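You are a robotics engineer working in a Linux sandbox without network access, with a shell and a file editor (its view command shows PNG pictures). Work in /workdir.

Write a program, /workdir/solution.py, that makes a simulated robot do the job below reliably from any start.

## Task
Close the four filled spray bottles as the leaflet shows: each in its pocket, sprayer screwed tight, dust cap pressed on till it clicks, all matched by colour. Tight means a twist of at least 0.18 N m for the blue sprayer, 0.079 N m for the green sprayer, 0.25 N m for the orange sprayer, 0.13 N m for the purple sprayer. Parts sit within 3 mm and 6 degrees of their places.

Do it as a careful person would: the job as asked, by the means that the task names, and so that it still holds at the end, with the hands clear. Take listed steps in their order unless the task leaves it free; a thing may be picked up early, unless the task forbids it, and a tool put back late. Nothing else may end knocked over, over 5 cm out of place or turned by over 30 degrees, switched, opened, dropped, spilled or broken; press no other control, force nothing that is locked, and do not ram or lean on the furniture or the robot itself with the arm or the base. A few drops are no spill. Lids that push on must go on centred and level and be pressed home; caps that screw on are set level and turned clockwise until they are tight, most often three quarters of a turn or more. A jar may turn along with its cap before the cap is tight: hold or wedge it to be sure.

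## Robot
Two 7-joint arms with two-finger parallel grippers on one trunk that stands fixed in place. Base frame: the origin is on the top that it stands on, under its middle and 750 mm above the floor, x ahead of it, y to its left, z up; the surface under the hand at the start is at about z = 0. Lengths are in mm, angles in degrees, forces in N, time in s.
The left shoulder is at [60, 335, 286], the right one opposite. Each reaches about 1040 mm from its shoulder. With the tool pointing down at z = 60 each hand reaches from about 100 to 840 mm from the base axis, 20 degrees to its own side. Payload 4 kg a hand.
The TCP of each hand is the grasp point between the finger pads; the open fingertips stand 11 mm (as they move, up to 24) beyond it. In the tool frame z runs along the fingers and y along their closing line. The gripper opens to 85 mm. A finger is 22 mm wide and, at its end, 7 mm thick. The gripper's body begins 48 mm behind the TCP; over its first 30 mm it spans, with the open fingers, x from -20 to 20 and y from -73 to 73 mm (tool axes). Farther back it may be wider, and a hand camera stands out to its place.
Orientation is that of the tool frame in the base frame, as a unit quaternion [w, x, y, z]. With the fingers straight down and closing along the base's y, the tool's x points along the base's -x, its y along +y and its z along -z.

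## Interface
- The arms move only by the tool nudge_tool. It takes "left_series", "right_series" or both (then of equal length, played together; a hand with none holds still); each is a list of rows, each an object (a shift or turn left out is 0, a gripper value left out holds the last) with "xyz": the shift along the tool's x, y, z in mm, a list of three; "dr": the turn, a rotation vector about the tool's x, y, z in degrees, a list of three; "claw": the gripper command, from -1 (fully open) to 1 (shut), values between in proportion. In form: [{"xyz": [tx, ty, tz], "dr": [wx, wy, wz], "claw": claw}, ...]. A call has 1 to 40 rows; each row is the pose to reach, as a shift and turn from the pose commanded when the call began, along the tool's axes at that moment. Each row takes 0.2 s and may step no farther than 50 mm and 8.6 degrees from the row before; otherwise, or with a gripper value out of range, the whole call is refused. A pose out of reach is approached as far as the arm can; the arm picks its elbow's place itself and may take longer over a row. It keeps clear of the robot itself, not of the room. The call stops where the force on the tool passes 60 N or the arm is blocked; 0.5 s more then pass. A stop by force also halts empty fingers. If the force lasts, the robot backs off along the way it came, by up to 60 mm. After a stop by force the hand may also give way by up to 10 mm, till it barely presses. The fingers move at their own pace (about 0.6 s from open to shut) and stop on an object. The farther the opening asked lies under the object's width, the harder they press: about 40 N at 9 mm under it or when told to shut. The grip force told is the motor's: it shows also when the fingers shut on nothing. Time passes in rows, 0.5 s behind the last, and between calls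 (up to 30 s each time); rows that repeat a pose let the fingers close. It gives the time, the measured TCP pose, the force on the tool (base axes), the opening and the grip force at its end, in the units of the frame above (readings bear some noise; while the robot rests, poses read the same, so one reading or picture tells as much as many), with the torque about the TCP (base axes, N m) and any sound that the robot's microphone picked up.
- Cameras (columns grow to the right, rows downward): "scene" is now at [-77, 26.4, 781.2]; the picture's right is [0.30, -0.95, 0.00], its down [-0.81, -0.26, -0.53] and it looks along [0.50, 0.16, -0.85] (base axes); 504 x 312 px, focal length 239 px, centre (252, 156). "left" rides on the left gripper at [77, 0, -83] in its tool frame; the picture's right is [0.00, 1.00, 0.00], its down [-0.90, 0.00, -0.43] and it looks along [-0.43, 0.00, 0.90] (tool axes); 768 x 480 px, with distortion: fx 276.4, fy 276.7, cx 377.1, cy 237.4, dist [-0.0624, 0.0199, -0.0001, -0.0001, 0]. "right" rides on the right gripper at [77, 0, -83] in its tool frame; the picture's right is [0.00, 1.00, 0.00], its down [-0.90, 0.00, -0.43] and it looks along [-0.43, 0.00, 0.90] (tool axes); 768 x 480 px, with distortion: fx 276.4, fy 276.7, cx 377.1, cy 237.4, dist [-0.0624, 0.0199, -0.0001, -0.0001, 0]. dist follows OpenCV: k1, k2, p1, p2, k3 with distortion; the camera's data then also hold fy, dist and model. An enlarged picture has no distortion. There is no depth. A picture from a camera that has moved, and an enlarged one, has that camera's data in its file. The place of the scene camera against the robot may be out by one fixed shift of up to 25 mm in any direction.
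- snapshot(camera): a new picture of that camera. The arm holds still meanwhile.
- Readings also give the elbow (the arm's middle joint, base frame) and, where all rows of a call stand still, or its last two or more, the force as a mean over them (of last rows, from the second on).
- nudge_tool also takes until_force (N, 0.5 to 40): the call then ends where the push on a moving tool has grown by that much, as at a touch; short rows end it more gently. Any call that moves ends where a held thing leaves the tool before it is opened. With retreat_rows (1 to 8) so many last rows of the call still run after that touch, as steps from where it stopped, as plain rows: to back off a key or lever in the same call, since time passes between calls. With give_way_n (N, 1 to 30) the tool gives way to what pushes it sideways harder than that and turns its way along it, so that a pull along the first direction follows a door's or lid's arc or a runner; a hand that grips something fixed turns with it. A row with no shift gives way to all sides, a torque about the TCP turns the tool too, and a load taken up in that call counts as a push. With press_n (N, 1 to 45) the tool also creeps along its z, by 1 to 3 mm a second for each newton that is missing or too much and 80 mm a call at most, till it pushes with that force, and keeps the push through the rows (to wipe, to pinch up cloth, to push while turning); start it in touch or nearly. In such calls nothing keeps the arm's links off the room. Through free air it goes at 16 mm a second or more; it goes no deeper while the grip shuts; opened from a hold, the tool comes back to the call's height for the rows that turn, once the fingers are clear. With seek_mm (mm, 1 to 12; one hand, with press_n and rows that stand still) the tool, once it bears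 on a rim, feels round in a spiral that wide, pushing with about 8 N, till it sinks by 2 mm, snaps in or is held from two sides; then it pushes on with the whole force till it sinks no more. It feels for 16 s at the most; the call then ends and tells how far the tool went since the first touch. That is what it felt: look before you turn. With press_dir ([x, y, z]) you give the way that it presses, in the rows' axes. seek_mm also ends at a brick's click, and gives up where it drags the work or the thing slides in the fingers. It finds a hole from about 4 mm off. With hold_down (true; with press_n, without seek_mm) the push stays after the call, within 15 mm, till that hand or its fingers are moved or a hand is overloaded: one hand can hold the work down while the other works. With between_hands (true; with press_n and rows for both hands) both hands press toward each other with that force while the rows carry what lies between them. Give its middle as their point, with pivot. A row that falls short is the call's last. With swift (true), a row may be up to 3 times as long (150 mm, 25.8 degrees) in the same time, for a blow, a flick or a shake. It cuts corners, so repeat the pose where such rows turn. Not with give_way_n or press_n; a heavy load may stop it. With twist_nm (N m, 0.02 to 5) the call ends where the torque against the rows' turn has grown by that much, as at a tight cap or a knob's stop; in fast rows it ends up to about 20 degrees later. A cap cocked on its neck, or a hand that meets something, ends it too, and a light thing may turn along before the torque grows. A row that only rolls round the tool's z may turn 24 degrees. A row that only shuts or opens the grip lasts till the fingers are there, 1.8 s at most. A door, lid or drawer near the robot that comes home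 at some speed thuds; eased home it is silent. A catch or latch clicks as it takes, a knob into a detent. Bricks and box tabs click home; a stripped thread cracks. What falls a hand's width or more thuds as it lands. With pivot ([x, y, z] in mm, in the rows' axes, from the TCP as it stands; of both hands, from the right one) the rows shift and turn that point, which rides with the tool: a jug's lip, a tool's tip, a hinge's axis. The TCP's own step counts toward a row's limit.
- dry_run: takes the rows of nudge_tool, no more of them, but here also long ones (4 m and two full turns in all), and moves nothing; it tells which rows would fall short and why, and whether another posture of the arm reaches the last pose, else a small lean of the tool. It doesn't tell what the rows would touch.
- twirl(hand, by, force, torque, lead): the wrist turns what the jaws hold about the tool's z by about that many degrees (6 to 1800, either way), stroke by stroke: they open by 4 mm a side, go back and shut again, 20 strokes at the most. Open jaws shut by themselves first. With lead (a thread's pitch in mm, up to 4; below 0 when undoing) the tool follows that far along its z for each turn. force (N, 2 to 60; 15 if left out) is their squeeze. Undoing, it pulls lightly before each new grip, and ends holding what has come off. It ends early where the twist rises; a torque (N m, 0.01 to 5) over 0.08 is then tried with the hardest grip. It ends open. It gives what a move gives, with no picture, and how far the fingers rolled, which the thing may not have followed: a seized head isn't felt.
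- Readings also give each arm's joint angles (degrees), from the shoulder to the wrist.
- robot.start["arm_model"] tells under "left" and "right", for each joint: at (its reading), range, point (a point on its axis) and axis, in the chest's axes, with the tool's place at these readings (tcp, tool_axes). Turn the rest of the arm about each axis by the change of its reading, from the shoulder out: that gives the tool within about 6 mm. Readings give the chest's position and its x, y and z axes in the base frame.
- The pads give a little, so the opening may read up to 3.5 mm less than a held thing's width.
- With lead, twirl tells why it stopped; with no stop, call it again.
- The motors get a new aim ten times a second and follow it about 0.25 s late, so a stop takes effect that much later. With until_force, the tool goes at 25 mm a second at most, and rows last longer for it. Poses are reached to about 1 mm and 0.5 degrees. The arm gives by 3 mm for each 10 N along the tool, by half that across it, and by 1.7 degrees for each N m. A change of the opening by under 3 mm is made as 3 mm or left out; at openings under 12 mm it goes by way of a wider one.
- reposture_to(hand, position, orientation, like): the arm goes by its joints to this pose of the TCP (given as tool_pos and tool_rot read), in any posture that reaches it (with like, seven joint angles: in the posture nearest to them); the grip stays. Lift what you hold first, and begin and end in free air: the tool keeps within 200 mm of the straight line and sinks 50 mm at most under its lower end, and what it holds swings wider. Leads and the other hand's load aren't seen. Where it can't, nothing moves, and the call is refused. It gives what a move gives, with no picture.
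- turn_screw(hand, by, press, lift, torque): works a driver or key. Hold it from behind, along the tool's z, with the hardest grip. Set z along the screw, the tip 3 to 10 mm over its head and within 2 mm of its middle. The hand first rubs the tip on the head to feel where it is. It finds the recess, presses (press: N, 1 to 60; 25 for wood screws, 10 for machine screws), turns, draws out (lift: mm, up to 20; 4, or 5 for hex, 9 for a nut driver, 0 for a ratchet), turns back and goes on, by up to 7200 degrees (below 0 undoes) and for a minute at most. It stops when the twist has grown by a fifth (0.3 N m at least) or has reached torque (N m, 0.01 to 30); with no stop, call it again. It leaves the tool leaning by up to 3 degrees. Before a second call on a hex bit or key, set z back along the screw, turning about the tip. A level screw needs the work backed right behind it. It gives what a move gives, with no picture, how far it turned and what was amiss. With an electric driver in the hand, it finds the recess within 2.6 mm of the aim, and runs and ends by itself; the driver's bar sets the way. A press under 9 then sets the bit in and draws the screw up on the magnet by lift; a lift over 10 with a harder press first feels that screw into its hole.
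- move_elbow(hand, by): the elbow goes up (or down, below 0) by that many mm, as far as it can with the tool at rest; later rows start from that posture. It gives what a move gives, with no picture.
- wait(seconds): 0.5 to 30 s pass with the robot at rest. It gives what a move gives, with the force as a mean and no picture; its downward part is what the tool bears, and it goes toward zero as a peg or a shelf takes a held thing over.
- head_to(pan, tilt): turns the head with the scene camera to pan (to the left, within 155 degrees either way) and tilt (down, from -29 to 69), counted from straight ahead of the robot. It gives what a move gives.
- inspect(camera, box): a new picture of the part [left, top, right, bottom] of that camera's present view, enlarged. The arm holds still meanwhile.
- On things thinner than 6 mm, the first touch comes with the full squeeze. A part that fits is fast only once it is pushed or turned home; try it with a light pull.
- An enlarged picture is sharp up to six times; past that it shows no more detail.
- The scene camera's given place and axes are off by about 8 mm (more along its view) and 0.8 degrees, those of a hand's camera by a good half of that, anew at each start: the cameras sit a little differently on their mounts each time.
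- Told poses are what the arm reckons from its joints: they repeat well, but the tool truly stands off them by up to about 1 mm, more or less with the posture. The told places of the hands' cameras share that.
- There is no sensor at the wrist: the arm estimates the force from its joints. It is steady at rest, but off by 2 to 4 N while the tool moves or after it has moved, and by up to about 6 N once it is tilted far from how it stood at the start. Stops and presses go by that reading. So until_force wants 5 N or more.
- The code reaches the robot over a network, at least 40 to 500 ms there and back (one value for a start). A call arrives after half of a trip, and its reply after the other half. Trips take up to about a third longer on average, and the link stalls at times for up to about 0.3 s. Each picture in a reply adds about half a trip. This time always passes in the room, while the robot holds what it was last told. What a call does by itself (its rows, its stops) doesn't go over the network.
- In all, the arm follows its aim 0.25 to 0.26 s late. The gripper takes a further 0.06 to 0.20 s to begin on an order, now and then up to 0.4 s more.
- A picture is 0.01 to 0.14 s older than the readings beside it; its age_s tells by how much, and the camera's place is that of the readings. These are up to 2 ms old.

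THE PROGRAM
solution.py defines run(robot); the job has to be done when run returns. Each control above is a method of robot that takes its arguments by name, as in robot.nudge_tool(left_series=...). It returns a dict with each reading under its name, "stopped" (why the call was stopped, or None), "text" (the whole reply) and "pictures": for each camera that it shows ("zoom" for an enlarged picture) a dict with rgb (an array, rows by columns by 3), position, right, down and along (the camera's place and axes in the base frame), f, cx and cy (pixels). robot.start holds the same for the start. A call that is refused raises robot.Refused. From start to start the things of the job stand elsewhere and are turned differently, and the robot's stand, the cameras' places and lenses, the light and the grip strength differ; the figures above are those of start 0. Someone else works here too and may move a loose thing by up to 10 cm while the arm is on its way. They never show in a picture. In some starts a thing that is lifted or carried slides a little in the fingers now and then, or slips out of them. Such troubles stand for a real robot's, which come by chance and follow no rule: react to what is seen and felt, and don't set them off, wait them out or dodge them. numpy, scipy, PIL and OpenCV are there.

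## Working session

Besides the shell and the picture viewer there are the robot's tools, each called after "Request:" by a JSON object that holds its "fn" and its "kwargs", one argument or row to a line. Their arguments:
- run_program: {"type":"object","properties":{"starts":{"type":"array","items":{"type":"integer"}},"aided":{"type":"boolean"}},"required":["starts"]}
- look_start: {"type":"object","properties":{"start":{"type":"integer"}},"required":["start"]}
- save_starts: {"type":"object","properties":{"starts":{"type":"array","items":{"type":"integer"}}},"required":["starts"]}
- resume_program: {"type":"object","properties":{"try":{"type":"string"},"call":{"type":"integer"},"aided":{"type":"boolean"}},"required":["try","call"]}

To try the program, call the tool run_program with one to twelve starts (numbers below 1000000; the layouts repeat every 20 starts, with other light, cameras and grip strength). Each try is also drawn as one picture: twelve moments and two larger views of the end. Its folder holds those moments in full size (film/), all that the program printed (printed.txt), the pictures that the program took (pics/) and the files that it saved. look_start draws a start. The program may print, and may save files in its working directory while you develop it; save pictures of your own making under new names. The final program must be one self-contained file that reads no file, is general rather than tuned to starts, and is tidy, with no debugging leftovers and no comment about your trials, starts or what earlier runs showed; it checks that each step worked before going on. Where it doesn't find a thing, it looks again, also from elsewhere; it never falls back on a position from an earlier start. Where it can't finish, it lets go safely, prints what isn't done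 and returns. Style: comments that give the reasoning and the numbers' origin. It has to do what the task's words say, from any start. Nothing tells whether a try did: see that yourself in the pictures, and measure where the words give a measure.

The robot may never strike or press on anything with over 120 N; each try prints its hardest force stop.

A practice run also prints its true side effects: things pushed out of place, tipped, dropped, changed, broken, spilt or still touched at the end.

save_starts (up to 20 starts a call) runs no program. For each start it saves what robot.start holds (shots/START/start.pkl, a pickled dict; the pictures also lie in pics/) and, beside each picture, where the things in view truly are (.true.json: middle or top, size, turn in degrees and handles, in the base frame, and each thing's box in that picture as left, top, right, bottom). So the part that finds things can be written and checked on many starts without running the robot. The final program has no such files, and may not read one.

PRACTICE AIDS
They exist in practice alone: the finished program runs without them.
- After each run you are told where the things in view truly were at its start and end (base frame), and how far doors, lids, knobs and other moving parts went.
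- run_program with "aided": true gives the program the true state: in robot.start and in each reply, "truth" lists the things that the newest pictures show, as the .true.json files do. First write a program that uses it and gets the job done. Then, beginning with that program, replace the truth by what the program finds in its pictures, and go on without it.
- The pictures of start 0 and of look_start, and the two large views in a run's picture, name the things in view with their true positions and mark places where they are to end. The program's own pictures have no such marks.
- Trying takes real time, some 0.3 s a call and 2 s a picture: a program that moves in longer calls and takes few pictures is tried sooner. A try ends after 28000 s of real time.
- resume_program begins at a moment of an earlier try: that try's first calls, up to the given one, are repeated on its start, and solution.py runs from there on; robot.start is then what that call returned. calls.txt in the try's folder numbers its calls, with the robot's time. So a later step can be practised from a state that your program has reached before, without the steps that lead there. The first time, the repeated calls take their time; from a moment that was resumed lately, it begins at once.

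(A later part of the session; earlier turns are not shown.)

Request:
{"fn": "run_program", "kwargs": {
  "starts": [202,204,206,207,208,209,210,218,214,211,213,216]
}}

```text
start 202: the program ran to its end; ended at 792 s after 507 calls; force stops 0; side effects: none; picture: runs/035_start202/film.png
truly, at the start (base frame, mm): fresh cleaner bottle middle [330.0, 56.0, 48.0], turned 12.0 degrees; mint cleaner bottle middle [425.0, 76.0, 48.0], turned 52.0 degrees; orange cleaner bottle middle [342.0, -3.0, 48.0], turned 92.0 degrees; lavender cleaner bottle middle [437.0, 17.0, 48.0], turned 132.0 degrees; blue sprayer middle [315.0, 388.0, 57.0], turned -83.0 degrees; blue dust cap middle [260.0, 432.0, 96.0], turned 7.0 degrees; green sprayer middle [415.0, 400.0, 57.0], turned -83.0 degrees; green dust cap middle [309.0, 438.0, 96.0], turned 7.0 degrees; orange sprayer middle [266.0, 382.0, 57.0], turned -83.0 degrees; orange dust cap middle [359.0, 444.0, 96.0], turned 7.0 degrees; purple sprayer middle [365.0, 394.0, 57.0], turned -83.0 degrees; purple dust cap middle [409.0, 450.0, 96.0], turned 7.0 degrees; purple sprayer button middle [365.0, 394.0, 114.0], slid to -0.0 (shut 0.0, open 6.0); green sprayer button middle [415.0, 400.0, 114.0], slid to -0.0 (shut 0.0, open 6.0); blue sprayer button middle [315.0, 388.0, 114.0], slid to -0.0 (shut 0.0, open 6.0); orange sprayer button middle [266.0, 382.0, 114.0], slid to -0.0 (shut 0.0, open 6.0)
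truly, at the end (base frame, mm): fresh cleaner bottle middle [339.0, 257.0, 52.0], turned 179.0 degrees; mint cleaner bottle middle [340.0, 182.0, 52.0], turned -123.0 degrees; orange cleaner bottle middle [264.0, 258.0, 52.0], turned -90.0 degrees; lavender cleaner bottle middle [264.0, 183.0, 52.0], turned -45.0 degrees; blue sprayer middle [339.0, 257.0, 60.0], turned 16.0 degrees; blue dust cap middle [339.0, 257.0, 116.0], turned -16.0 degrees; green sprayer middle [340.0, 182.0, 60.0], turned 23.0 degrees; green dust cap middle [340.0, 182.0, 116.0], turned -28.0 degrees; orange sprayer middle [264.0, 258.0, 60.0], turned 23.0 degrees; orange dust cap middle [264.0, 258.0, 116.0], turned -20.0 degrees; purple sprayer middle [264.0, 183.0, 60.0], turned 10.0 degrees; purple dust cap middle [264.0, 183.0, 116.0], turned -37.0 degrees; dust cap middle [395.0, -248.0, 112.0], turned 40.0 degrees; black spray button middle [395.0, -248.0, 113.0], slid to -0.0 (shut 0.0, open 6.0); sprayer middle [395.0, -248.0, 56.0], turned 40.0 degrees; dust cap middle [472.0, -277.0, 112.0], turned -70.0 degrees
truly, parts that move: purple sprayer button slides from 0 (shut) to 6 (open) mm: -0 at the start, -0 to -0 on the way, -0 at the end; green sprayer button slides from 0 (shut) to 6 (open) mm: -0 at the start, -0 to -0 on the way, -0 at the end; blue sprayer button slides from 0 (shut) to 6 (open) mm: -0 at the start, -0 to -0 on the way, -0 at the end; orange sprayer button slides from 0 (shut) to 6 (open) mm: -0 at the start, -0 to -0 on the way, -0 at the end; black spray button slides from 0 (shut) to 6 (open) mm: -0 at the start, -0 to -0 on the way, -0 at the end
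All four bottles are closed.

start 204: the program ran to its end; ended at 907 s after 538 calls; force stops 0; side effects: none; picture: runs/035_start204/film.png
truly, at the start (base frame, mm): fresh cleaner bottle middle [286.0, 115.0, 48.0], turned 3.0 degrees; mint cleaner bottle middle [384.0, 121.0, 48.0], turned 43.0 degrees; orange cleaner bottle middle [290.0, 55.0, 48.0], turned 83.0 degrees; lavender cleaner bottle middle [387.0, 61.0, 48.0], turned 123.0 degrees; blue sprayer middle [259.0, 459.0, 57.0], turned -84.0 degrees; green sprayer middle [358.0, 469.0, 57.0], turned -84.0 degrees; green dust cap middle [254.0, 509.0, 96.0], turned 6.0 degrees; orange sprayer middle [209.0, 454.0, 57.0], turned -84.0 degrees; orange dust cap middle [304.0, 514.0, 96.0], turned 6.0 degrees; purple sprayer middle [309.0, 464.0, 57.0], turned -84.0 degrees; purple dust cap middle [354.0, 519.0, 96.0], turned 6.0 degrees; green sprayer button middle [358.0, 469.0, 114.0], slid to -0.0 (shut 0.0, open 6.0); purple sprayer button middle [309.0, 464.0, 114.0], slid to -0.0 (shut 0.0, open 6.0); blue sprayer button middle [259.0, 459.0, 114.0], slid to -0.0 (shut 0.0, open 6.0); sprayer rack middle [281.0, 486.0, 43.0], turned -84.0 degrees; dust cap middle [345.0, -198.0, 112.0], turned 40.0 degrees
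truly, at the end (base frame, mm): fresh cleaner bottle middle [290.0, 307.0, 52.0], turned -176.0 degrees; mint cleaner bottle middle [289.0, 233.0, 52.0], turned -119.0 degrees; orange cleaner bottle middle [214.0, 308.0, 52.0], turned -86.0 degrees; lavender cleaner bottle middle [215.0, 232.0, 52.0], turned -41.0 degrees; blue sprayer middle [290.0, 307.0, 60.0], turned 39.0 degrees; blue dust cap middle [290.0, 307.0, 116.0], turned -7.0 degrees; green sprayer middle [289.0, 233.0, 60.0], turned 46.0 degrees; green dust cap middle [289.0, 233.0, 116.0], turned -24.0 degrees; orange sprayer middle [214.0, 308.0, 60.0], turned 37.0 degrees; orange dust cap middle [214.0, 308.0, 116.0], turned 7.0 degrees; purple sprayer middle [215.0, 232.0, 60.0], turned 28.0 degrees; purple dust cap middle [215.0, 232.0, 116.0], turned -34.0 degrees; dust cap middle [345.0, -198.0, 112.0], turned 40.0 degrees; black spray button middle [345.0, -198.0, 113.0], slid to -0.0 (shut 0.0, open 6.0); dust cap middle [422.0, -227.0, 112.0], turned -70.0 degrees; white spray button middle [422.0, -227.0, 113.0], slid to -0.0 (shut 0.0, open 6.0)
truly, parts that move: green sprayer button slides from 0 (shut) to 6 (open) mm: -0 at the start, -0 to -0 on the way, -0 at the end; purple sprayer button slides from 0 (shut) to 6 (open) mm: -0 at the start, -0 to -0 on the way, -0 at the end; blue sprayer button slides from 0 (shut) to 6 (open) mm: -0 at the start, -0 to -0 on the way, -0 at the end; black spray button slides from 0 (shut) to 6 (open) mm: -0 at the start, -0 to -0 on the way, -0 at the end; orange sprayer button slides from 0 (shut) to 6 (open) mm: -0 at the start, -0 to -0 on the way, -0 at the end; white spray button slides from 0 (shut) to 6 (open) mm: -0 at the start, -0 to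 -0 on the way, -0 at the end
All four bottles are closed.

start 206: the program ran to its end; ended at 957 s after 460 calls; force stops 0; side effects: none; picture: runs/035_start206/film.png
truly, at the start (base frame, mm): fresh cleaner bottle middle [282.0, 90.0, 48.0], turned -1.0 degrees; mint cleaner bottle middle [379.0, 88.0, 48.0], turned 39.0 degrees; orange cleaner bottle middle [281.0, 30.0, 48.0], turned 79.0 degrees; lavender cleaner bottle middle [378.0, 28.0, 48.0], turned 119.0 degrees; blue sprayer middle [265.0, 404.0, 57.0], turned -76.0 degrees; blue dust cap middle [205.0, 441.0, 96.0], turned 14.0 degrees; green sprayer middle [363.0, 428.0, 57.0], turned -76.0 degrees; green dust cap middle [254.0, 453.0, 96.0], turned 14.0 degrees; orange sprayer middle [217.0, 393.0, 57.0], turned -76.0 degrees; orange dust cap middle [302.0, 465.0, 96.0], turned 14.0 degrees; purple sprayer middle [314.0, 416.0, 57.0], turned -76.0 degrees; purple dust cap middle [351.0, 476.0, 96.0], turned 14.0 degrees; green sprayer button middle [363.0, 428.0, 114.0], slid to -0.0 (shut 0.0, open 6.0); purple sprayer button middle [314.0, 416.0, 114.0], slid to -0.0 (shut 0.0, open 6.0); blue sprayer button middle [265.0, 404.0, 114.0], slid to -0.0 (shut 0.0, open 6.0); orange sprayer button middle [217.0, 393.0, 114.0], slid to -0.0 (shut 0.0, open 6.0)
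truly, at the end (base frame, mm): fresh cleaner bottle middle [290.0, 257.0, 52.0], turned 170.0 degrees; mint cleaner bottle middle [289.0, 183.0, 52.0], turned -123.0 degrees; orange cleaner bottle middle [215.0, 258.0, 52.0], turned -109.0 degrees; lavender cleaner bottle middle [214.0, 183.0, 52.0], turned -62.0 degrees; blue sprayer middle [290.0, 257.0, 60.0], turned 17.0 degrees; blue dust cap middle [290.0, 257.0, 116.0], turned -19.0 degrees; green sprayer middle [289.0, 183.0, 60.0], turned 29.0 degrees; green dust cap middle [289.0, 183.0, 116.0], turned -34.0 degrees; orange sprayer middle [215.0, 258.0, 60.0], turned 10.0 degrees; orange dust cap middle [215.0, 258.0, 116.0], turned -27.0 degrees; purple sprayer middle [214.0, 183.0, 60.0], turned 0.0 degrees; purple dust cap middle [214.0, 183.0, 116.0], turned -44.0 degrees; dust cap middle [345.0, -248.0, 112.0], turned 40.0 degrees; black spray button middle [345.0, -248.0, 113.0], slid to -0.0 (shut 0.0, open 6.0); dust cap middle [422.0, -277.0, 112.0], turned -70.0 degrees; white spray button middle [422.0, -277.0, 113.0], slid to -0.0 (shut 0.0, open 6.0)
truly, parts that move: green sprayer button slides from 0 (shut) to 6 (open) mm: -0 at the start, -0 to -0 on the way, -0 at the end; purple sprayer button slides from 0 (shut) to 6 (open) mm: -0 at the start, -0 to -0 on the way, -0 at the end; blue sprayer button slides from 0 (shut) to 6 (open) mm: -0 at the start, -0 to -0 on the way, -0 at the end; orange sprayer button slides from 0 (shut) to 6 (open) mm: -0 at the start, -0 to -0 on the way, -0 at the end; black spray button slides from 0 (shut) to 6 (open) mm: -0 at the start, -0 to -0 on the way, -0 at the end; white spray button slides from 0 (shut) to 6 (open) mm: -0 at the start, -0 to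 -0 on the way, -0 at the end
All four bottles are closed.

start 207: the program ran to its end; ended at 1013 s after 518 calls; force stops 0; side effects: none; picture: runs/035_start207/film.png
truly, at the start (base frame, mm): fresh cleaner bottle middle [327.0, 100.0, 48.0], turned -3.0 degrees; mint cleaner bottle middle [425.0, 95.0, 48.0], turned 37.0 degrees; orange cleaner bottle middle [325.0, 40.0, 48.0], turned 77.0 degrees; lavender cleaner bottle middle [422.0, 35.0, 48.0], turned 117.0 degrees; blue sprayer middle [310.0, 439.0, 57.0], turned -72.0 degrees; blue dust cap middle [247.0, 471.0, 96.0], turned 18.0 degrees; green sprayer middle [405.0, 471.0, 57.0], turned -72.0 degrees; green dust cap middle [295.0, 486.0, 96.0], turned 18.0 degrees; orange sprayer middle [263.0, 423.0, 57.0], turned -72.0 degrees; orange dust cap middle [342.0, 502.0, 96.0], turned 18.0 degrees; purple sprayer middle [358.0, 455.0, 57.0], turned -72.0 degrees; purple dust cap middle [390.0, 518.0, 96.0], turned 18.0 degrees; green sprayer button middle [405.0, 471.0, 114.0], slid to -0.0 (shut 0.0, open 6.0); purple sprayer button middle [358.0, 455.0, 114.0], slid to -0.0 (shut 0.0, open 6.0); blue sprayer button middle [310.0, 439.0, 114.0], slid to -0.0 (shut 0.0, open 6.0); orange sprayer button middle [263.0, 423.0, 114.0], slid to -0.0 (shut 0.0, open 6.0)
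truly, at the end (base frame, mm): fresh cleaner bottle middle [340.0, 307.0, 52.0], turned 163.0 degrees; mint cleaner bottle middle [339.0, 232.0, 52.0], turned -146.0 degrees; orange cleaner bottle middle [264.0, 308.0, 52.0], turned -113.0 degrees; lavender cleaner bottle middle [265.0, 232.0, 52.0], turned -85.0 degrees; blue sprayer middle [340.0, 307.0, 60.0], turned 26.0 degrees; blue dust cap middle [340.0, 307.0, 116.0], turned -6.0 degrees; green sprayer middle [339.0, 232.0, 60.0], turned 38.0 degrees; green dust cap middle [339.0, 232.0, 116.0], turned -20.0 degrees; orange sprayer middle [264.0, 308.0, 60.0], turned 28.0 degrees; orange dust cap middle [264.0, 308.0, 116.0], turned -7.0 degrees; purple sprayer middle [265.0, 232.0, 60.0], turned -2.0 degrees; purple dust cap middle [265.0, 232.0, 116.0], turned -26.0 degrees; dust cap middle [395.0, -198.0, 112.0], turned 40.0 degrees; black spray button middle [395.0, -198.0, 113.0], slid to -0.0 (shut 0.0, open 6.0); dust cap middle [472.0, -227.0, 112.0], turned -70.0 degrees; sprayer middle [395.0, -198.0, 56.0], turned 40.0 degrees
truly, parts that move: green sprayer button slides from 0 (shut) to 6 (open) mm: -0 at the start, -0 to -0 on the way, -0 at the end; purple sprayer button slides from 0 (shut) to 6 (open) mm: -0 at the start, -0 to -0 on the way, -0 at the end; blue sprayer button slides from 0 (shut) to 6 (open) mm: -0 at the start, -0 to -0 on the way, -0 at the end; orange sprayer button slides from 0 (shut) to 6 (open) mm: -0 at the start, -0 to -0 on the way, -0 at the end; black spray button slides from 0 (shut) to 6 (open) mm: -0 at the start, -0 to -0 on the way, -0 at the end
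All four bottles are closed.

start 208: the program ran to its end; ended at 831 s after 500 calls; force stops 0; side effects: none; picture: runs/035_start208/film.png
truly, at the start (base frame, mm): fresh cleaner bottle middle [310.0, 124.0, 48.0], turned 5.0 degrees; mint cleaner bottle middle [407.0, 134.0, 48.0], turned 45.0 degrees; orange cleaner bottle middle [315.0, 65.0, 48.0], turned 85.0 degrees; lavender cleaner bottle middle [412.0, 74.0, 48.0], turned 125.0 degrees; blue sprayer middle [287.0, 451.0, 57.0], turned -99.0 degrees; blue dust cap middle [246.0, 509.0, 96.0], turned -9.0 degrees; green sprayer middle [386.0, 435.0, 57.0], turned -99.0 degrees; green dust cap middle [295.0, 500.0, 96.0], turned -9.0 degrees; orange sprayer middle [238.0, 459.0, 57.0], turned -99.0 degrees; orange dust cap middle [344.0, 492.0, 96.0], turned -9.0 degrees; purple sprayer middle [336.0, 443.0, 57.0], turned -99.0 degrees; purple dust cap middle [394.0, 484.0, 96.0], turned -9.0 degrees; green sprayer button middle [386.0, 435.0, 114.0], slid to -0.0 (shut 0.0, open 6.0); purple sprayer button middle [336.0, 443.0, 114.0], slid to -0.0 (shut 0.0, open 6.0); blue sprayer button middle [287.0, 451.0, 114.0], slid to -0.0 (shut 0.0, open 6.0); orange sprayer button middle [238.0, 459.0, 114.0], slid to -0.0 (shut 0.0, open 6.0)
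truly, at the end (base frame, mm): fresh cleaner bottle middle [339.0, 308.0, 52.0], turned -175.0 degrees; mint cleaner bottle middle [339.0, 233.0, 52.0], turned -124.0 degrees; orange cleaner bottle middle [265.0, 307.0, 52.0], turned -98.0 degrees; lavender cleaner bottle middle [265.0, 232.0, 52.0], turned -28.0 degrees; blue sprayer middle [339.0, 308.0, 60.0], turned 39.0 degrees; blue dust cap middle [339.0, 308.0, 116.0], turned -5.0 degrees; green sprayer middle [339.0, 233.0, 60.0], turned 37.0 degrees; green dust cap middle [339.0, 233.0, 116.0], turned -20.0 degrees; orange sprayer middle [265.0, 307.0, 60.0], turned 35.0 degrees; orange dust cap middle [265.0, 307.0, 116.0], turned -7.0 degrees; purple sprayer middle [265.0, 232.0, 60.0], turned 44.0 degrees; purple dust cap middle [265.0, 232.0, 116.0], turned -27.0 degrees; dust cap middle [395.0, -198.0, 112.0], turned 40.0 degrees; black spray button middle [395.0, -198.0, 113.0], slid to -0.0 (shut 0.0, open 6.0); sprayer middle [395.0, -198.0, 56.0], turned 40.0 degrees; dust cap middle [472.0, -227.0, 112.0], turned -70.0 degrees
truly, parts that move: green sprayer button slides from 0 (shut) to 6 (open) mm: -0 at the start, -0 to -0 on the way, -0 at the end; purple sprayer button slides from 0 (shut) to 6 (open) mm: -0 at the start, -0 to -0 on the way, -0 at the end; blue sprayer button slides from 0 (shut) to 6 (open) mm: -0 at the start, -0 to -0 on the way, -0 at the end; orange sprayer button slides from 0 (shut) to 6 (open) mm: -0 at the start, -0 to -0 on the way, -0 at the end; black spray button slides from 0 (shut) to 6 (open) mm: -0 at the start, -0 to -0 on the way, -0 at the end
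All four bottles are closed.

start 209: the program ran to its end; ended at 821 s after 526 calls; force stops 0; side effects: none; picture: runs/035_start209/film.png
truly, at the start (base frame, mm): fresh cleaner bottle middle [330.0, 113.0, 48.0], turned 6.0 degrees; mint cleaner bottle middle [427.0, 124.0, 48.0], turned 46.0 degrees; orange cleaner bottle middle [337.0, 53.0, 48.0], turned 86.0 degrees; lavender cleaner bottle middle [434.0, 64.0, 48.0], turned 126.0 degrees; blue sprayer middle [297.0, 451.0, 57.0], turned -97.0 degrees; blue dust cap middle [254.0, 507.0, 96.0], turned -7.0 degrees; green sprayer middle [396.0, 438.0, 57.0], turned -97.0 degrees; green dust cap middle [303.0, 500.0, 96.0], turned -7.0 degrees; orange sprayer middle [247.0, 457.0, 57.0], turned -97.0 degrees; orange dust cap middle [353.0, 494.0, 96.0], turned -7.0 degrees; purple sprayer middle [346.0, 444.0, 57.0], turned -97.0 degrees; purple dust cap middle [402.0, 487.0, 96.0], turned -7.0 degrees; green sprayer button middle [396.0, 438.0, 114.0], slid to -0.0 (shut 0.0, open 6.0); purple sprayer button middle [346.0, 444.0, 114.0], slid to -0.0 (shut 0.0, open 6.0); blue sprayer button middle [297.0, 451.0, 114.0], slid to -0.0 (shut 0.0, open 6.0); dust cap middle [395.0, -198.0, 112.0], turned 40.0 degrees
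truly, at the end (base frame, mm): fresh cleaner bottle middle [339.0, 307.0, 52.0], turned 176.0 degrees; mint cleaner bottle middle [340.0, 232.0, 52.0], turned -127.0 degrees; orange cleaner bottle middle [264.0, 307.0, 52.0], turned -106.0 degrees; lavender cleaner bottle middle [265.0, 232.0, 52.0], turned -76.0 degrees; blue sprayer middle [339.0, 307.0, 60.0], turned 28.0 degrees; blue dust cap middle [339.0, 307.0, 116.0], turned -6.0 degrees; green sprayer middle [340.0, 232.0, 60.0], turned 32.0 degrees; green dust cap middle [340.0, 232.0, 116.0], turned -21.0 degrees; orange sprayer middle [264.0, 307.0, 60.0], turned 25.0 degrees; orange dust cap middle [264.0, 307.0, 116.0], turned -8.0 degrees; purple sprayer middle [265.0, 232.0, 60.0], turned -3.0 degrees; purple dust cap middle [265.0, 232.0, 116.0], turned -46.0 degrees; dust cap middle [395.0, -198.0, 112.0], turned 40.0 degrees; black spray button middle [395.0, -198.0, 113.0], slid to -0.0 (shut 0.0, open 6.0); dust cap middle [472.0, -227.0, 112.0], turned -70.0 degrees; sprayer middle [395.0, -198.0, 56.0], turned 40.0 degrees
truly, parts that move: green sprayer button slides from 0 (shut) to 6 (open) mm: -0 at the start, -0 to -0 on the way, -0 at the end; purple sprayer button slides from 0 (shut) to 6 (open) mm: -0 at the start, -0 to -0 on the way, -0 at the end; blue sprayer button slides from 0 (shut) to 6 (open) mm: -0 at the start, -0 to -0 on the way, -0 at the end; black spray button slides from 0 (shut) to 6 (open) mm: -0 at the start, -0 to -0 on the way, -0 at the end; orange sprayer button slides from 0 (shut) to 6 (open) mm: -0 at the start, -0 to -0 on the way, -0 at the end; white spray button slides from 0 (shut) to 6 (open) mm: -0 at the start, -0 to -0 on the way, -0 at the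 end
All four bottles are closed.

start 210: the program ran to its end; ended at 797 s after 525 calls; force stops 0; side effects: none; picture: runs/035_start210/film.png
truly, at the start (base frame, mm): fresh cleaner bottle middle [245.0, 80.0, 48.0], turned 1.0 degrees; mint cleaner bottle middle [342.0, 81.0, 48.0], turned 41.0 degrees; orange cleaner bottle middle [246.0, 20.0, 48.0], turned 81.0 degrees; lavender cleaner bottle middle [343.0, 21.0, 48.0], turned 121.0 degrees; blue sprayer middle [267.0, 413.0, 57.0], turned -87.0 degrees; blue dust cap middle [215.0, 460.0, 96.0], turned 3.0 degrees; green sprayer middle [367.0, 418.0, 57.0], turned -87.0 degrees; green dust cap middle [265.0, 463.0, 96.0], turned 3.0 degrees; orange sprayer middle [218.0, 410.0, 57.0], turned -87.0 degrees; orange dust cap middle [315.0, 465.0, 96.0], turned 3.0 degrees; purple sprayer middle [317.0, 415.0, 57.0], turned -87.0 degrees; purple dust cap middle [365.0, 468.0, 96.0], turned 3.0 degrees; green sprayer button middle [367.0, 418.0, 114.0], slid to -0.0 (shut 0.0, open 6.0); purple sprayer button middle [317.0, 415.0, 114.0], slid to -0.0 (shut 0.0, open 6.0); blue sprayer button middle [267.0, 413.0, 114.0], slid to -0.0 (shut 0.0, open 6.0); orange sprayer button middle [218.0, 410.0, 114.0], slid to -0.0 (shut 0.0, open 6.0)
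truly, at the end (base frame, mm): fresh cleaner bottle middle [290.0, 257.0, 52.0], turned 170.0 degrees; mint cleaner bottle middle [290.0, 183.0, 52.0], turned -124.0 degrees; orange cleaner bottle middle [214.0, 258.0, 52.0], turned -116.0 degrees; lavender cleaner bottle middle [214.0, 183.0, 52.0], turned -63.0 degrees; blue sprayer middle [290.0, 257.0, 60.0], turned 15.0 degrees; blue dust cap middle [290.0, 257.0, 116.0], turned -19.0 degrees; green sprayer middle [290.0, 183.0, 60.0], turned 29.0 degrees; green dust cap middle [290.0, 183.0, 116.0], turned -34.0 degrees; orange sprayer middle [214.0, 258.0, 60.0], turned 3.0 degrees; orange dust cap middle [214.0, 258.0, 116.0], turned -27.0 degrees; purple sprayer middle [214.0, 183.0, 60.0], turned -5.0 degrees; purple dust cap middle [214.0, 183.0, 116.0], turned -45.0 degrees; dust cap middle [345.0, -248.0, 112.0], turned 40.0 degrees; black spray button middle [345.0, -248.0, 113.0], slid to -0.0 (shut 0.0, open 6.0); dust cap middle [422.0, -277.0, 112.0], turned -70.0 degrees; white spray button middle [422.0, -277.0, 113.0], slid to -0.0 (shut 0.0, open 6.0)
truly, parts that move: green sprayer button slides from 0 (shut) to 6 (open) mm: -0 at the start, -0 to -0 on the way, -0 at the end; purple sprayer button slides from 0 (shut) to 6 (open) mm: -0 at the start, -0 to -0 on the way, -0 at the end; blue sprayer button slides from 0 (shut) to 6 (open) mm: -0 at the start, -0 to -0 on the way, -0 at the end; orange sprayer button slides from 0 (shut) to 6 (open) mm: -0 at the start, -0 to -0 on the way, -0 at the end; black spray button slides from 0 (shut) to 6 (open) mm: -0 at the start, -0 to -0 on the way, -0 at the end; white spray button slides from 0 (shut) to 6 (open) mm: -0 at the start, -0 to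 -0 on the way, -0 at the end; pink spray button slides from 0 (shut) to 6 (open) mm: -0 at the start, -0 to -0 on the way, -0 at the end
All four bottles are closed.

start 218: the program ran to its end; ended at 1008 s after 537 calls; force stops 0; side effects: none; picture: runs/035_start218/film.png
truly, at the start (base frame, mm): fresh cleaner bottle middle [230.0, 115.0, 48.0], turned 3.0 degrees; mint cleaner bottle middle [328.0, 121.0, 48.0], turned 43.0 degrees; orange cleaner bottle middle [234.0, 55.0, 48.0], turned 83.0 degrees; lavender cleaner bottle middle [331.0, 61.0, 48.0], turned 123.0 degrees; blue sprayer middle [194.0, 433.0, 57.0], turned -82.0 degrees; green sprayer middle [293.0, 446.0, 57.0], turned -82.0 degrees; green dust cap middle [187.0, 482.0, 96.0], turned 8.0 degrees; orange dust cap middle [237.0, 489.0, 96.0], turned 8.0 degrees; purple sprayer middle [244.0, 439.0, 57.0], turned -82.0 degrees; purple dust cap middle [286.0, 496.0, 96.0], turned 8.0 degrees; capping leaflet middle [524.0, 158.0, 133.0], turned -83.0 degrees; green sprayer button middle [293.0, 446.0, 114.0], slid to -0.0 (shut 0.0, open 6.0); filled bottle tray middle [281.0, 88.0, 6.0], turned -87.0 degrees; purple sprayer button middle [244.0, 439.0, 114.0], slid to -0.0 (shut 0.0, open 6.0); dust cap middle [295.0, -198.0, 112.0], turned 40.0 degrees; black spray button middle [295.0, -198.0, 113.0], slid to -0.0 (shut 0.0, open 6.0)
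truly, at the end (base frame, mm): fresh cleaner bottle middle [278.0, 308.0, 52.0], turned -166.0 degrees; mint cleaner bottle middle [279.0, 233.0, 52.0], turned -125.0 degrees; orange cleaner bottle middle [203.0, 308.0, 52.0], turned -106.0 degrees; lavender cleaner bottle middle [202.0, 233.0, 52.0], turned -63.0 degrees; blue sprayer middle [278.0, 308.0, 60.0], turned 49.0 degrees; blue dust cap middle [278.0, 308.0, 116.0], turned -7.0 degrees; green sprayer middle [279.0, 233.0, 60.0], turned 30.0 degrees; green dust cap middle [279.0, 233.0, 116.0], turned -25.0 degrees; orange sprayer middle [203.0, 308.0, 60.0], turned 23.0 degrees; orange dust cap middle [203.0, 308.0, 116.0], turned -11.0 degrees; purple sprayer middle [202.0, 233.0, 60.0], turned 3.0 degrees; purple dust cap middle [202.0, 233.0, 116.0], turned -36.0 degrees; dust cap middle [372.0, -227.0, 112.0], turned -70.0 degrees; white spray button middle [372.0, -227.0, 113.0], slid to -0.0 (shut 0.0, open 6.0); dust cap middle [295.0, -198.0, 112.0], turned 40.0 degrees; black spray button middle [295.0, -198.0, 113.0], slid to -0.0 (shut 0.0, open 6.0)
truly, parts that move: green sprayer button slides from 0 (shut) to 6 (open) mm: -0 at the start, -0 to -0 on the way, -0 at the end; purple sprayer button slides from 0 (shut) to 6 (open) mm: -0 at the start, -0 to -0 on the way, -0 at the end; black spray button slides from 0 (shut) to 6 (open) mm: -0 at the start, -0 to -0 on the way, -0 at the end; blue sprayer button slides from 0 (shut) to 6 (open) mm: -0 at the start, -0 to -0 on the way, -0 at the end; pink spray button slides from 0 (shut) to 6 (open) mm: -0 at the start, -0 to -0 on the way, -0 at the end; orange sprayer button slides from 0 (shut) to 6 (open) mm: -0 at the start, -0 to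 -0 on the way, -0 at the end; white spray button slides from 0 (shut) to 6 (open) mm: -0 at the start, -0 to -0 on the way, -0 at the end
All four bottles are closed.

start 214: the program ran to its end; ended at 815 s after 501 calls; force stops 0; side effects: none; picture: runs/035_start214/film.png
truly, at the start (base frame, mm): fresh cleaner bottle middle [229.0, 56.0, 48.0], turned -1.0 degrees; mint cleaner bottle middle [327.0, 55.0, 48.0], turned 39.0 degrees; orange cleaner bottle middle [228.0, -4.0, 48.0], turned 79.0 degrees; lavender cleaner bottle middle [326.0, -5.0, 48.0], turned 119.0 degrees; blue sprayer middle [195.0, 411.0, 57.0], turned -94.0 degrees; green sprayer middle [295.0, 404.0, 57.0], turned -94.0 degrees; purple sprayer middle [245.0, 408.0, 57.0], turned -94.0 degrees; purple dust cap middle [298.0, 454.0, 96.0], turned -4.0 degrees; dust cap middle [625.0, 521.0, 108.0], turned -92.0 degrees; white spray button middle [625.0, 521.0, 109.0], slid to -0.0 (shut 0.0, open 6.0); sprayer middle [625.0, 521.0, 52.0], turned -92.0 degrees; green sprayer button middle [295.0, 404.0, 114.0], slid to -0.0 (shut 0.0, open 6.0); green pump head middle [703.0, 474.0, 160.0], slid to -0.0 (shut 0.0, open 11.0); green pump swivel middle [703.0, 471.0, 136.0], turned to 0.0 degrees (shut 0.0, open 90.0); blue spray button middle [694.0, 547.0, 102.0], slid to -0.0 (shut 0.0, open 6.0); spray bottle middle [625.0, 521.0, 44.0], turned -92.0 degrees
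truly, at the end (base frame, mm): fresh cleaner bottle middle [255.0, 257.0, 52.0], turned -162.0 degrees; mint cleaner bottle middle [255.0, 182.0, 52.0], turned -120.0 degrees; orange cleaner bottle middle [180.0, 257.0, 52.0], turned -109.0 degrees; lavender cleaner bottle middle [180.0, 182.0, 52.0], turned -47.0 degrees; blue sprayer middle [255.0, 257.0, 60.0], turned 18.0 degrees; blue dust cap middle [255.0, 257.0, 116.0], turned -22.0 degrees; green sprayer middle [255.0, 182.0, 60.0], turned 28.0 degrees; green dust cap middle [255.0, 182.0, 116.0], turned -39.0 degrees; orange sprayer middle [180.0, 257.0, 60.0], turned 4.0 degrees; orange dust cap middle [180.0, 257.0, 116.0], turned -34.0 degrees; purple sprayer middle [180.0, 182.0, 60.0], turned 7.0 degrees; purple dust cap middle [180.0, 182.0, 116.0], turned -53.0 degrees; dust cap middle [295.0, -248.0, 112.0], turned 40.0 degrees; dust cap middle [372.0, -277.0, 112.0], turned -70.0 degrees; black spray button middle [295.0, -248.0, 113.0], slid to -0.0 (shut 0.0, open 6.0); white spray button middle [372.0, -277.0, 113.0], slid to -0.0 (shut 0.0, open 6.0)
truly, parts that move: white spray button slides from 0 (shut) to 6 (open) mm: -0 at the start, -0 to -0 on the way, -0 at the end; green sprayer button slides from 0 (shut) to 6 (open) mm: -0 at the start, -0 to -0 on the way, -0 at the end; green pump head slides from 0 (shut) to 11 (open) mm: -0 at the start, -0 to -0 on the way, -0 at the end; green pump swivel turns from 0 (shut) to 90 (open) degrees: 0 at the start, 0 to 0 on the way, 0 at the end; blue spray button slides from 0 (shut) to 6 (open) mm: -0 at the start, -0 to -0 on the way, -0 at the end; black spray button slides from 0 (shut) to 6 (open) mm: -0 at the start, -0 to -0 on the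 way, -0 at the end; pink spray button slides from 0 (shut) to 6 (open) mm: -0 at the start, -0 to -0 on the way, -0 at the end; purple sprayer button slides from 0 (shut) to 6 (open) mm: -0 at the start, -0 to -0 on the way, -0 at the end
All four bottles are closed.

start 211: the program ran to its end; ended at 747 s after 481 calls; force stops 0; side effects: none; picture: runs/035_start211/film.png
truly, at the start (base frame, mm): fresh cleaner bottle middle [327.0, 66.0, 48.0], turned 2.0 degrees; mint cleaner bottle middle [424.0, 70.0, 48.0], turned 42.0 degrees; orange cleaner bottle middle [329.0, 6.0, 48.0], turned 82.0 degrees; lavender cleaner bottle middle [426.0, 10.0, 48.0], turned 122.0 degrees; blue sprayer middle [281.0, 374.0, 57.0], turned -86.0 degrees; blue dust cap middle [227.0, 420.0, 96.0], turned 4.0 degrees; green sprayer middle [380.0, 382.0, 57.0], turned -86.0 degrees; green dust cap middle [277.0, 424.0, 96.0], turned 4.0 degrees; orange sprayer middle [231.0, 370.0, 57.0], turned -86.0 degrees; orange dust cap middle [327.0, 428.0, 96.0], turned 4.0 degrees; purple sprayer middle [330.0, 378.0, 57.0], turned -86.0 degrees; purple dust cap middle [376.0, 432.0, 96.0], turned 4.0 degrees; purple sprayer button middle [330.0, 378.0, 114.0], slid to -0.0 (shut 0.0, open 6.0); green sprayer button middle [380.0, 382.0, 114.0], slid to -0.0 (shut 0.0, open 6.0); blue sprayer button middle [281.0, 374.0, 114.0], slid to -0.0 (shut 0.0, open 6.0); orange sprayer button middle [231.0, 370.0, 114.0], slid to -0.0 (shut 0.0, open 6.0)
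truly, at the end (base frame, mm): fresh cleaner bottle middle [340.0, 257.0, 52.0], turned -170.0 degrees; mint cleaner bottle middle [339.0, 184.0, 52.0], turned -124.0 degrees; orange cleaner bottle middle [265.0, 258.0, 52.0], turned -113.0 degrees; lavender cleaner bottle middle [264.0, 184.0, 52.0], turned -73.0 degrees; blue sprayer middle [340.0, 257.0, 60.0], turned 37.0 degrees; blue dust cap middle [340.0, 257.0, 116.0], turned -17.0 degrees; green sprayer middle [339.0, 184.0, 60.0], turned 30.0 degrees; green dust cap middle [339.0, 184.0, 116.0], turned -46.0 degrees; orange sprayer middle [265.0, 258.0, 60.0], turned 9.0 degrees; orange dust cap middle [265.0, 258.0, 116.0], turned -21.0 degrees; purple sprayer middle [264.0, 184.0, 60.0], turned -7.0 degrees; purple dust cap middle [264.0, 184.0, 116.0], turned -37.0 degrees; dust cap middle [395.0, -248.0, 112.0], turned 40.0 degrees; black spray button middle [395.0, -248.0, 113.0], slid to -0.0 (shut 0.0, open 6.0); sprayer middle [395.0, -248.0, 56.0], turned 40.0 degrees; dust cap middle [472.0, -277.0, 112.0], turned -70.0 degrees
truly, parts that move: purple sprayer button slides from 0 (shut) to 6 (open) mm: -0 at the start, -0 to -0 on the way, -0 at the end; green sprayer button slides from 0 (shut) to 6 (open) mm: -0 at the start, -0 to -0 on the way, -0 at the end; blue sprayer button slides from 0 (shut) to 6 (open) mm: -0 at the start, -0 to -0 on the way, -0 at the end; orange sprayer button slides from 0 (shut) to 6 (open) mm: -0 at the start, -0 to -0 on the way, -0 at the end; black spray button slides from 0 (shut) to 6 (open) mm: -0 at the start, -0 to -0 on the way, -0 at the end; white spray button slides from 0 (shut) to 6 (open) mm: -0 at the start, -0 to -0 on the way, -0 at the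 end
All four bottles are closed.

start 213: the program ran to its end; ended at 845 s after 536 calls; force stops 0; side effects: none; picture: runs/035_start213/film.png
truly, at the start (base frame, mm): fresh cleaner bottle middle [308.0, 132.0, 48.0], turned 3.0 degrees; mint cleaner bottle middle [406.0, 137.0, 48.0], turned 43.0 degrees; orange cleaner bottle middle [311.0, 73.0, 48.0], turned 83.0 degrees; lavender cleaner bottle middle [408.0, 77.0, 48.0], turned 123.0 degrees; blue sprayer middle [287.0, 451.0, 57.0], turned -97.0 degrees; green sprayer middle [386.0, 438.0, 57.0], turned -97.0 degrees; green dust cap middle [293.0, 501.0, 96.0], turned -7.0 degrees; orange sprayer middle [237.0, 458.0, 57.0], turned -97.0 degrees; orange dust cap middle [343.0, 494.0, 96.0], turned -7.0 degrees; purple sprayer middle [336.0, 445.0, 57.0], turned -97.0 degrees; purple dust cap middle [392.0, 488.0, 96.0], turned -7.0 degrees; green sprayer button middle [386.0, 438.0, 114.0], slid to -0.0 (shut 0.0, open 6.0); purple sprayer button middle [336.0, 445.0, 114.0], slid to -0.0 (shut 0.0, open 6.0); blue sprayer button middle [287.0, 451.0, 114.0], slid to -0.0 (shut 0.0, open 6.0); sprayer rack middle [315.0, 473.0, 43.0], turned -97.0 degrees; dust cap middle [395.0, -198.0, 112.0], turned 40.0 degrees
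truly, at the end (base frame, mm): fresh cleaner bottle middle [340.0, 308.0, 52.0], turned -175.0 degrees; mint cleaner bottle middle [339.0, 233.0, 52.0], turned -121.0 degrees; orange cleaner bottle middle [264.0, 307.0, 52.0], turned -106.0 degrees; lavender cleaner bottle middle [265.0, 233.0, 52.0], turned -84.0 degrees; blue sprayer middle [340.0, 308.0, 60.0], turned 44.0 degrees; blue dust cap middle [340.0, 308.0, 116.0], turned -6.0 degrees; green sprayer middle [339.0, 233.0, 60.0], turned 41.0 degrees; green dust cap middle [339.0, 233.0, 116.0], turned -20.0 degrees; orange sprayer middle [264.0, 307.0, 60.0], turned 30.0 degrees; orange dust cap middle [264.0, 307.0, 116.0], turned -8.0 degrees; purple sprayer middle [265.0, 233.0, 60.0], turned -8.0 degrees; purple dust cap middle [265.0, 233.0, 116.0], turned -27.0 degrees; dust cap middle [395.0, -198.0, 112.0], turned 40.0 degrees; black spray button middle [395.0, -198.0, 113.0], slid to -0.0 (shut 0.0, open 6.0); dust cap middle [472.0, -227.0, 112.0], turned -70.0 degrees; sprayer middle [395.0, -198.0, 56.0], turned 40.0 degrees
truly, parts that move: green sprayer button slides from 0 (shut) to 6 (open) mm: -0 at the start, -0 to -0 on the way, -0 at the end; purple sprayer button slides from 0 (shut) to 6 (open) mm: -0 at the start, -0 to -0 on the way, -0 at the end; blue sprayer button slides from 0 (shut) to 6 (open) mm: -0 at the start, -0 to -0 on the way, -0 at the end; black spray button slides from 0 (shut) to 6 (open) mm: -0 at the start, -0 to -0 on the way, -0 at the end; orange sprayer button slides from 0 (shut) to 6 (open) mm: -0 at the start, -0 to -0 on the way, -0 at the end
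All four bottles are closed.

start 216: the program ran to its end; ended at 851 s after 485 calls; force stops 0; side effects: none; picture: runs/035_start216/film.png
truly, at the start (base frame, mm): fresh cleaner bottle middle [283.0, 33.0, 48.0], turned -3.0 degrees; mint cleaner bottle middle [381.0, 29.0, 48.0], turned 37.0 degrees; orange cleaner bottle middle [280.0, -27.0, 48.0], turned 77.0 degrees; lavender cleaner bottle middle [378.0, -31.0, 48.0], turned 117.0 degrees; blue sprayer middle [227.0, 352.0, 57.0], turned -106.0 degrees; blue dust cap middle [193.0, 413.0, 96.0], turned -16.0 degrees; green sprayer middle [323.0, 325.0, 57.0], turned -106.0 degrees; green dust cap middle [241.0, 400.0, 96.0], turned -16.0 degrees; orange dust cap middle [289.0, 386.0, 96.0], turned -16.0 degrees; purple sprayer middle [275.0, 338.0, 57.0], turned -106.0 degrees; purple dust cap middle [337.0, 373.0, 96.0], turned -16.0 degrees; green sprayer button middle [323.0, 325.0, 114.0], slid to -0.0 (shut 0.0, open 6.0); purple sprayer button middle [275.0, 338.0, 114.0], slid to -0.0 (shut 0.0, open 6.0); blue sprayer button middle [227.0, 352.0, 114.0], slid to -0.0 (shut 0.0, open 6.0); dust cap middle [651.0, 513.0, 108.0], turned -94.0 degrees; white spray button middle [651.0, 513.0, 109.0], slid to -0.0 (shut 0.0, open 6.0)
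truly, at the end (base frame, mm): fresh cleaner bottle middle [290.0, 207.0, 52.0], turned 175.0 degrees; mint cleaner bottle middle [289.0, 132.0, 52.0], turned -129.0 degrees; orange cleaner bottle middle [214.0, 209.0, 52.0], turned -106.0 degrees; lavender cleaner bottle middle [214.0, 134.0, 52.0], turned -83.0 degrees; blue sprayer middle [290.0, 207.0, 60.0], turned 14.0 degrees; blue dust cap middle [290.0, 207.0, 116.0], turned -29.0 degrees; green sprayer middle [289.0, 132.0, 60.0], turned 11.0 degrees; green dust cap middle [289.0, 132.0, 116.0], turned -41.0 degrees; orange sprayer middle [214.0, 209.0, 60.0], turned 3.0 degrees; orange dust cap middle [214.0, 209.0, 116.0], turned -39.0 degrees; purple sprayer middle [214.0, 134.0, 60.0], turned -27.0 degrees; purple dust cap middle [214.0, 134.0, 116.0], turned -53.0 degrees; dust cap middle [345.0, -298.0, 112.0], turned 40.0 degrees; black spray button middle [345.0, -298.0, 113.0], slid to -0.0 (shut 0.0, open 6.0); dust cap middle [422.0, -327.0, 112.0], turned -70.0 degrees; white spray button middle [422.0, -327.0, 113.0], slid to -0.0 (shut 0.0, open 6.0)
truly, parts that move: green sprayer button slides from 0 (shut) to 6 (open) mm: -0 at the start, -0 to -0 on the way, -0 at the end; purple sprayer button slides from 0 (shut) to 6 (open) mm: -0 at the start, -0 to -0 on the way, -0 at the end; blue sprayer button slides from 0 (shut) to 6 (open) mm: -0 at the start, -0 to -0 on the way, -0 at the end; white spray button slides from 0 (shut) to 6 (open) mm: -0 at the start, -0 to -0 on the way, -0 at the end; orange sprayer button slides from 0 (shut) to 6 (open) mm: -0 at the start, -0 to -0 on the way, -0 at the end; black spray button slides from 0 (shut) to 6 (open) mm: -0 at the start, -0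 to -0 on the way, -0 at the end
All four bottles are closed.
```

```bash
cd /workdir; cmp solution.py old/final_035.py && cmp solution.py runs/035_start216/solution.py && echo "solution.py is the tried final build"
python3 - <<'E'
import numpy as np
# start: blue bottle yaw, rack row; end: (x, y, bottle yaw, sprayer yaw) for blue, green, orange, purple
D={
202:(12,7,[(339,257,179,16),(340,182,-123,23),(264,258,-90,23),(264,183,-45,10)]),
204:(3,6,[(290,307,-176,39),(289,233,-119,46),(214,308,-86,37),(215,232,-41,28)]),
206:(-1,14,[(290,257,170,17),(289,183,-123,29),(215,258,-109,10),(214,183,-62,0)]),
207:(-3,18,[(340,307,163,26),(339,232,-146,38),(264,308,-113,28),(265,232,-85,-2)]),
208:(5,-9,[(339,308,-175,39),(339,233,-124,37),(265,307,-98,35),(265,232,-28,44)]),
209:(6,-7,[(339,307,176,28),(340,232,-127,32),(264,307,-106,25),(265,232,-76,-3)]),
210:(1,3,[(290,257,170,15),(290,183,-124,29),(214,258,-116,3),(214,183,-63,-5)]),
218:(3,8,[(278,308,-166,49),(279,233,-125,30),(203,308,-106,23),(202,233,-63,3)]),
214:(-1,-4,[(255,257,-162,18),(255,182,-120,28),(180,257,-109,4),(180,182,-47,7)]),
211:(2,4,[(340,257,-170,37),(339,184,-124,30),(265,258,-113,9),(264,184,-73,-7)]),
213:(3,-7,[(340,308,-175,44),(339,233,-121,41),(264,307,-106,30),(265,233,-84,-8)]),
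216:(-3,-16,[(290,207,175,14),(289,132,-129,11),(214,209,-106,3),(214,134,-83,-27)]),
}
for s,(b0,row,E) in D.items():
    out=[]
    for k,(x,y,b,sp) in enumerate(E):
        heading=np.degrees(np.arctan2(y-335,x-60))
        set_on=(b0+40*k-45)-(heading-90)   # bottle is turned by -45 on its way, the sprayer to the pocket's heading
        out.append(360+((b-sp)-set_on)%360)
    print(s,np.round(out).astype(int))
E
for d in runs/035_*; do echo $d $(grep -c snapshot $d/calls.txt) $(awk '{print $4}' $d/calls.txt | sort | uniq -c | tr '\n' ' '); done; head -3 runs/035_start218/calls.txt; grep -il "stop\|left the tool" runs/035_*/calls.txt; ls runs/035_start218/pics | head -5
```

```text
solution.py is the tried final build
202 [450 448 449 451]
204 [450 443 459 449]
206 [450 450 451 449]
207 [449 434 449 448]
208 [450 449 449 451]
209 [451 450 450 449]
210 [450 448 448 451]
218 [450 452 452 450]
214 [474 450 450 450]
211 [450 451 450 450]
213 [447 450 448 450]
216 [450 456 450 449]
runs/035_start202 72 3 move_elbow 432 nudge_tool 72 snapshot
runs/035_start204 81 3 move_elbow 454 nudge_tool 81 snapshot
runs/035_start206 72 4 move_elbow 384 nudge_tool 72 snapshot
runs/035_start207 72 5 move_elbow 441 nudge_tool 72 snapshot
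runs/035_start208 72 4 move_elbow 424 nudge_tool 72 snapshot
runs/035_start209 72 3 move_elbow 451 nudge_tool 72 snapshot
runs/035_start210 72 5 move_elbow 448 nudge_tool 72 snapshot
runs/035_start211 72 4 move_elbow 405 nudge_tool 72 snapshot
runs/035_start213 72 5 move_elbow 459 nudge_tool 72 snapshot
runs/035_start214 77 5 move_elbow 419 nudge_tool 77 snapshot
runs/035_start216 72 4 move_elbow 409 nudge_tool 72 snapshot
runs/035_start218 73 2 move_elbow 462 nudge_tool 73 snapshot
1 3.2 s nudge_tool
2 6.5 s nudge_tool
3 8.6 s nudge_tool
000_left.json
000_left.png
000_right.json
000_right.png
000_scene.json
```

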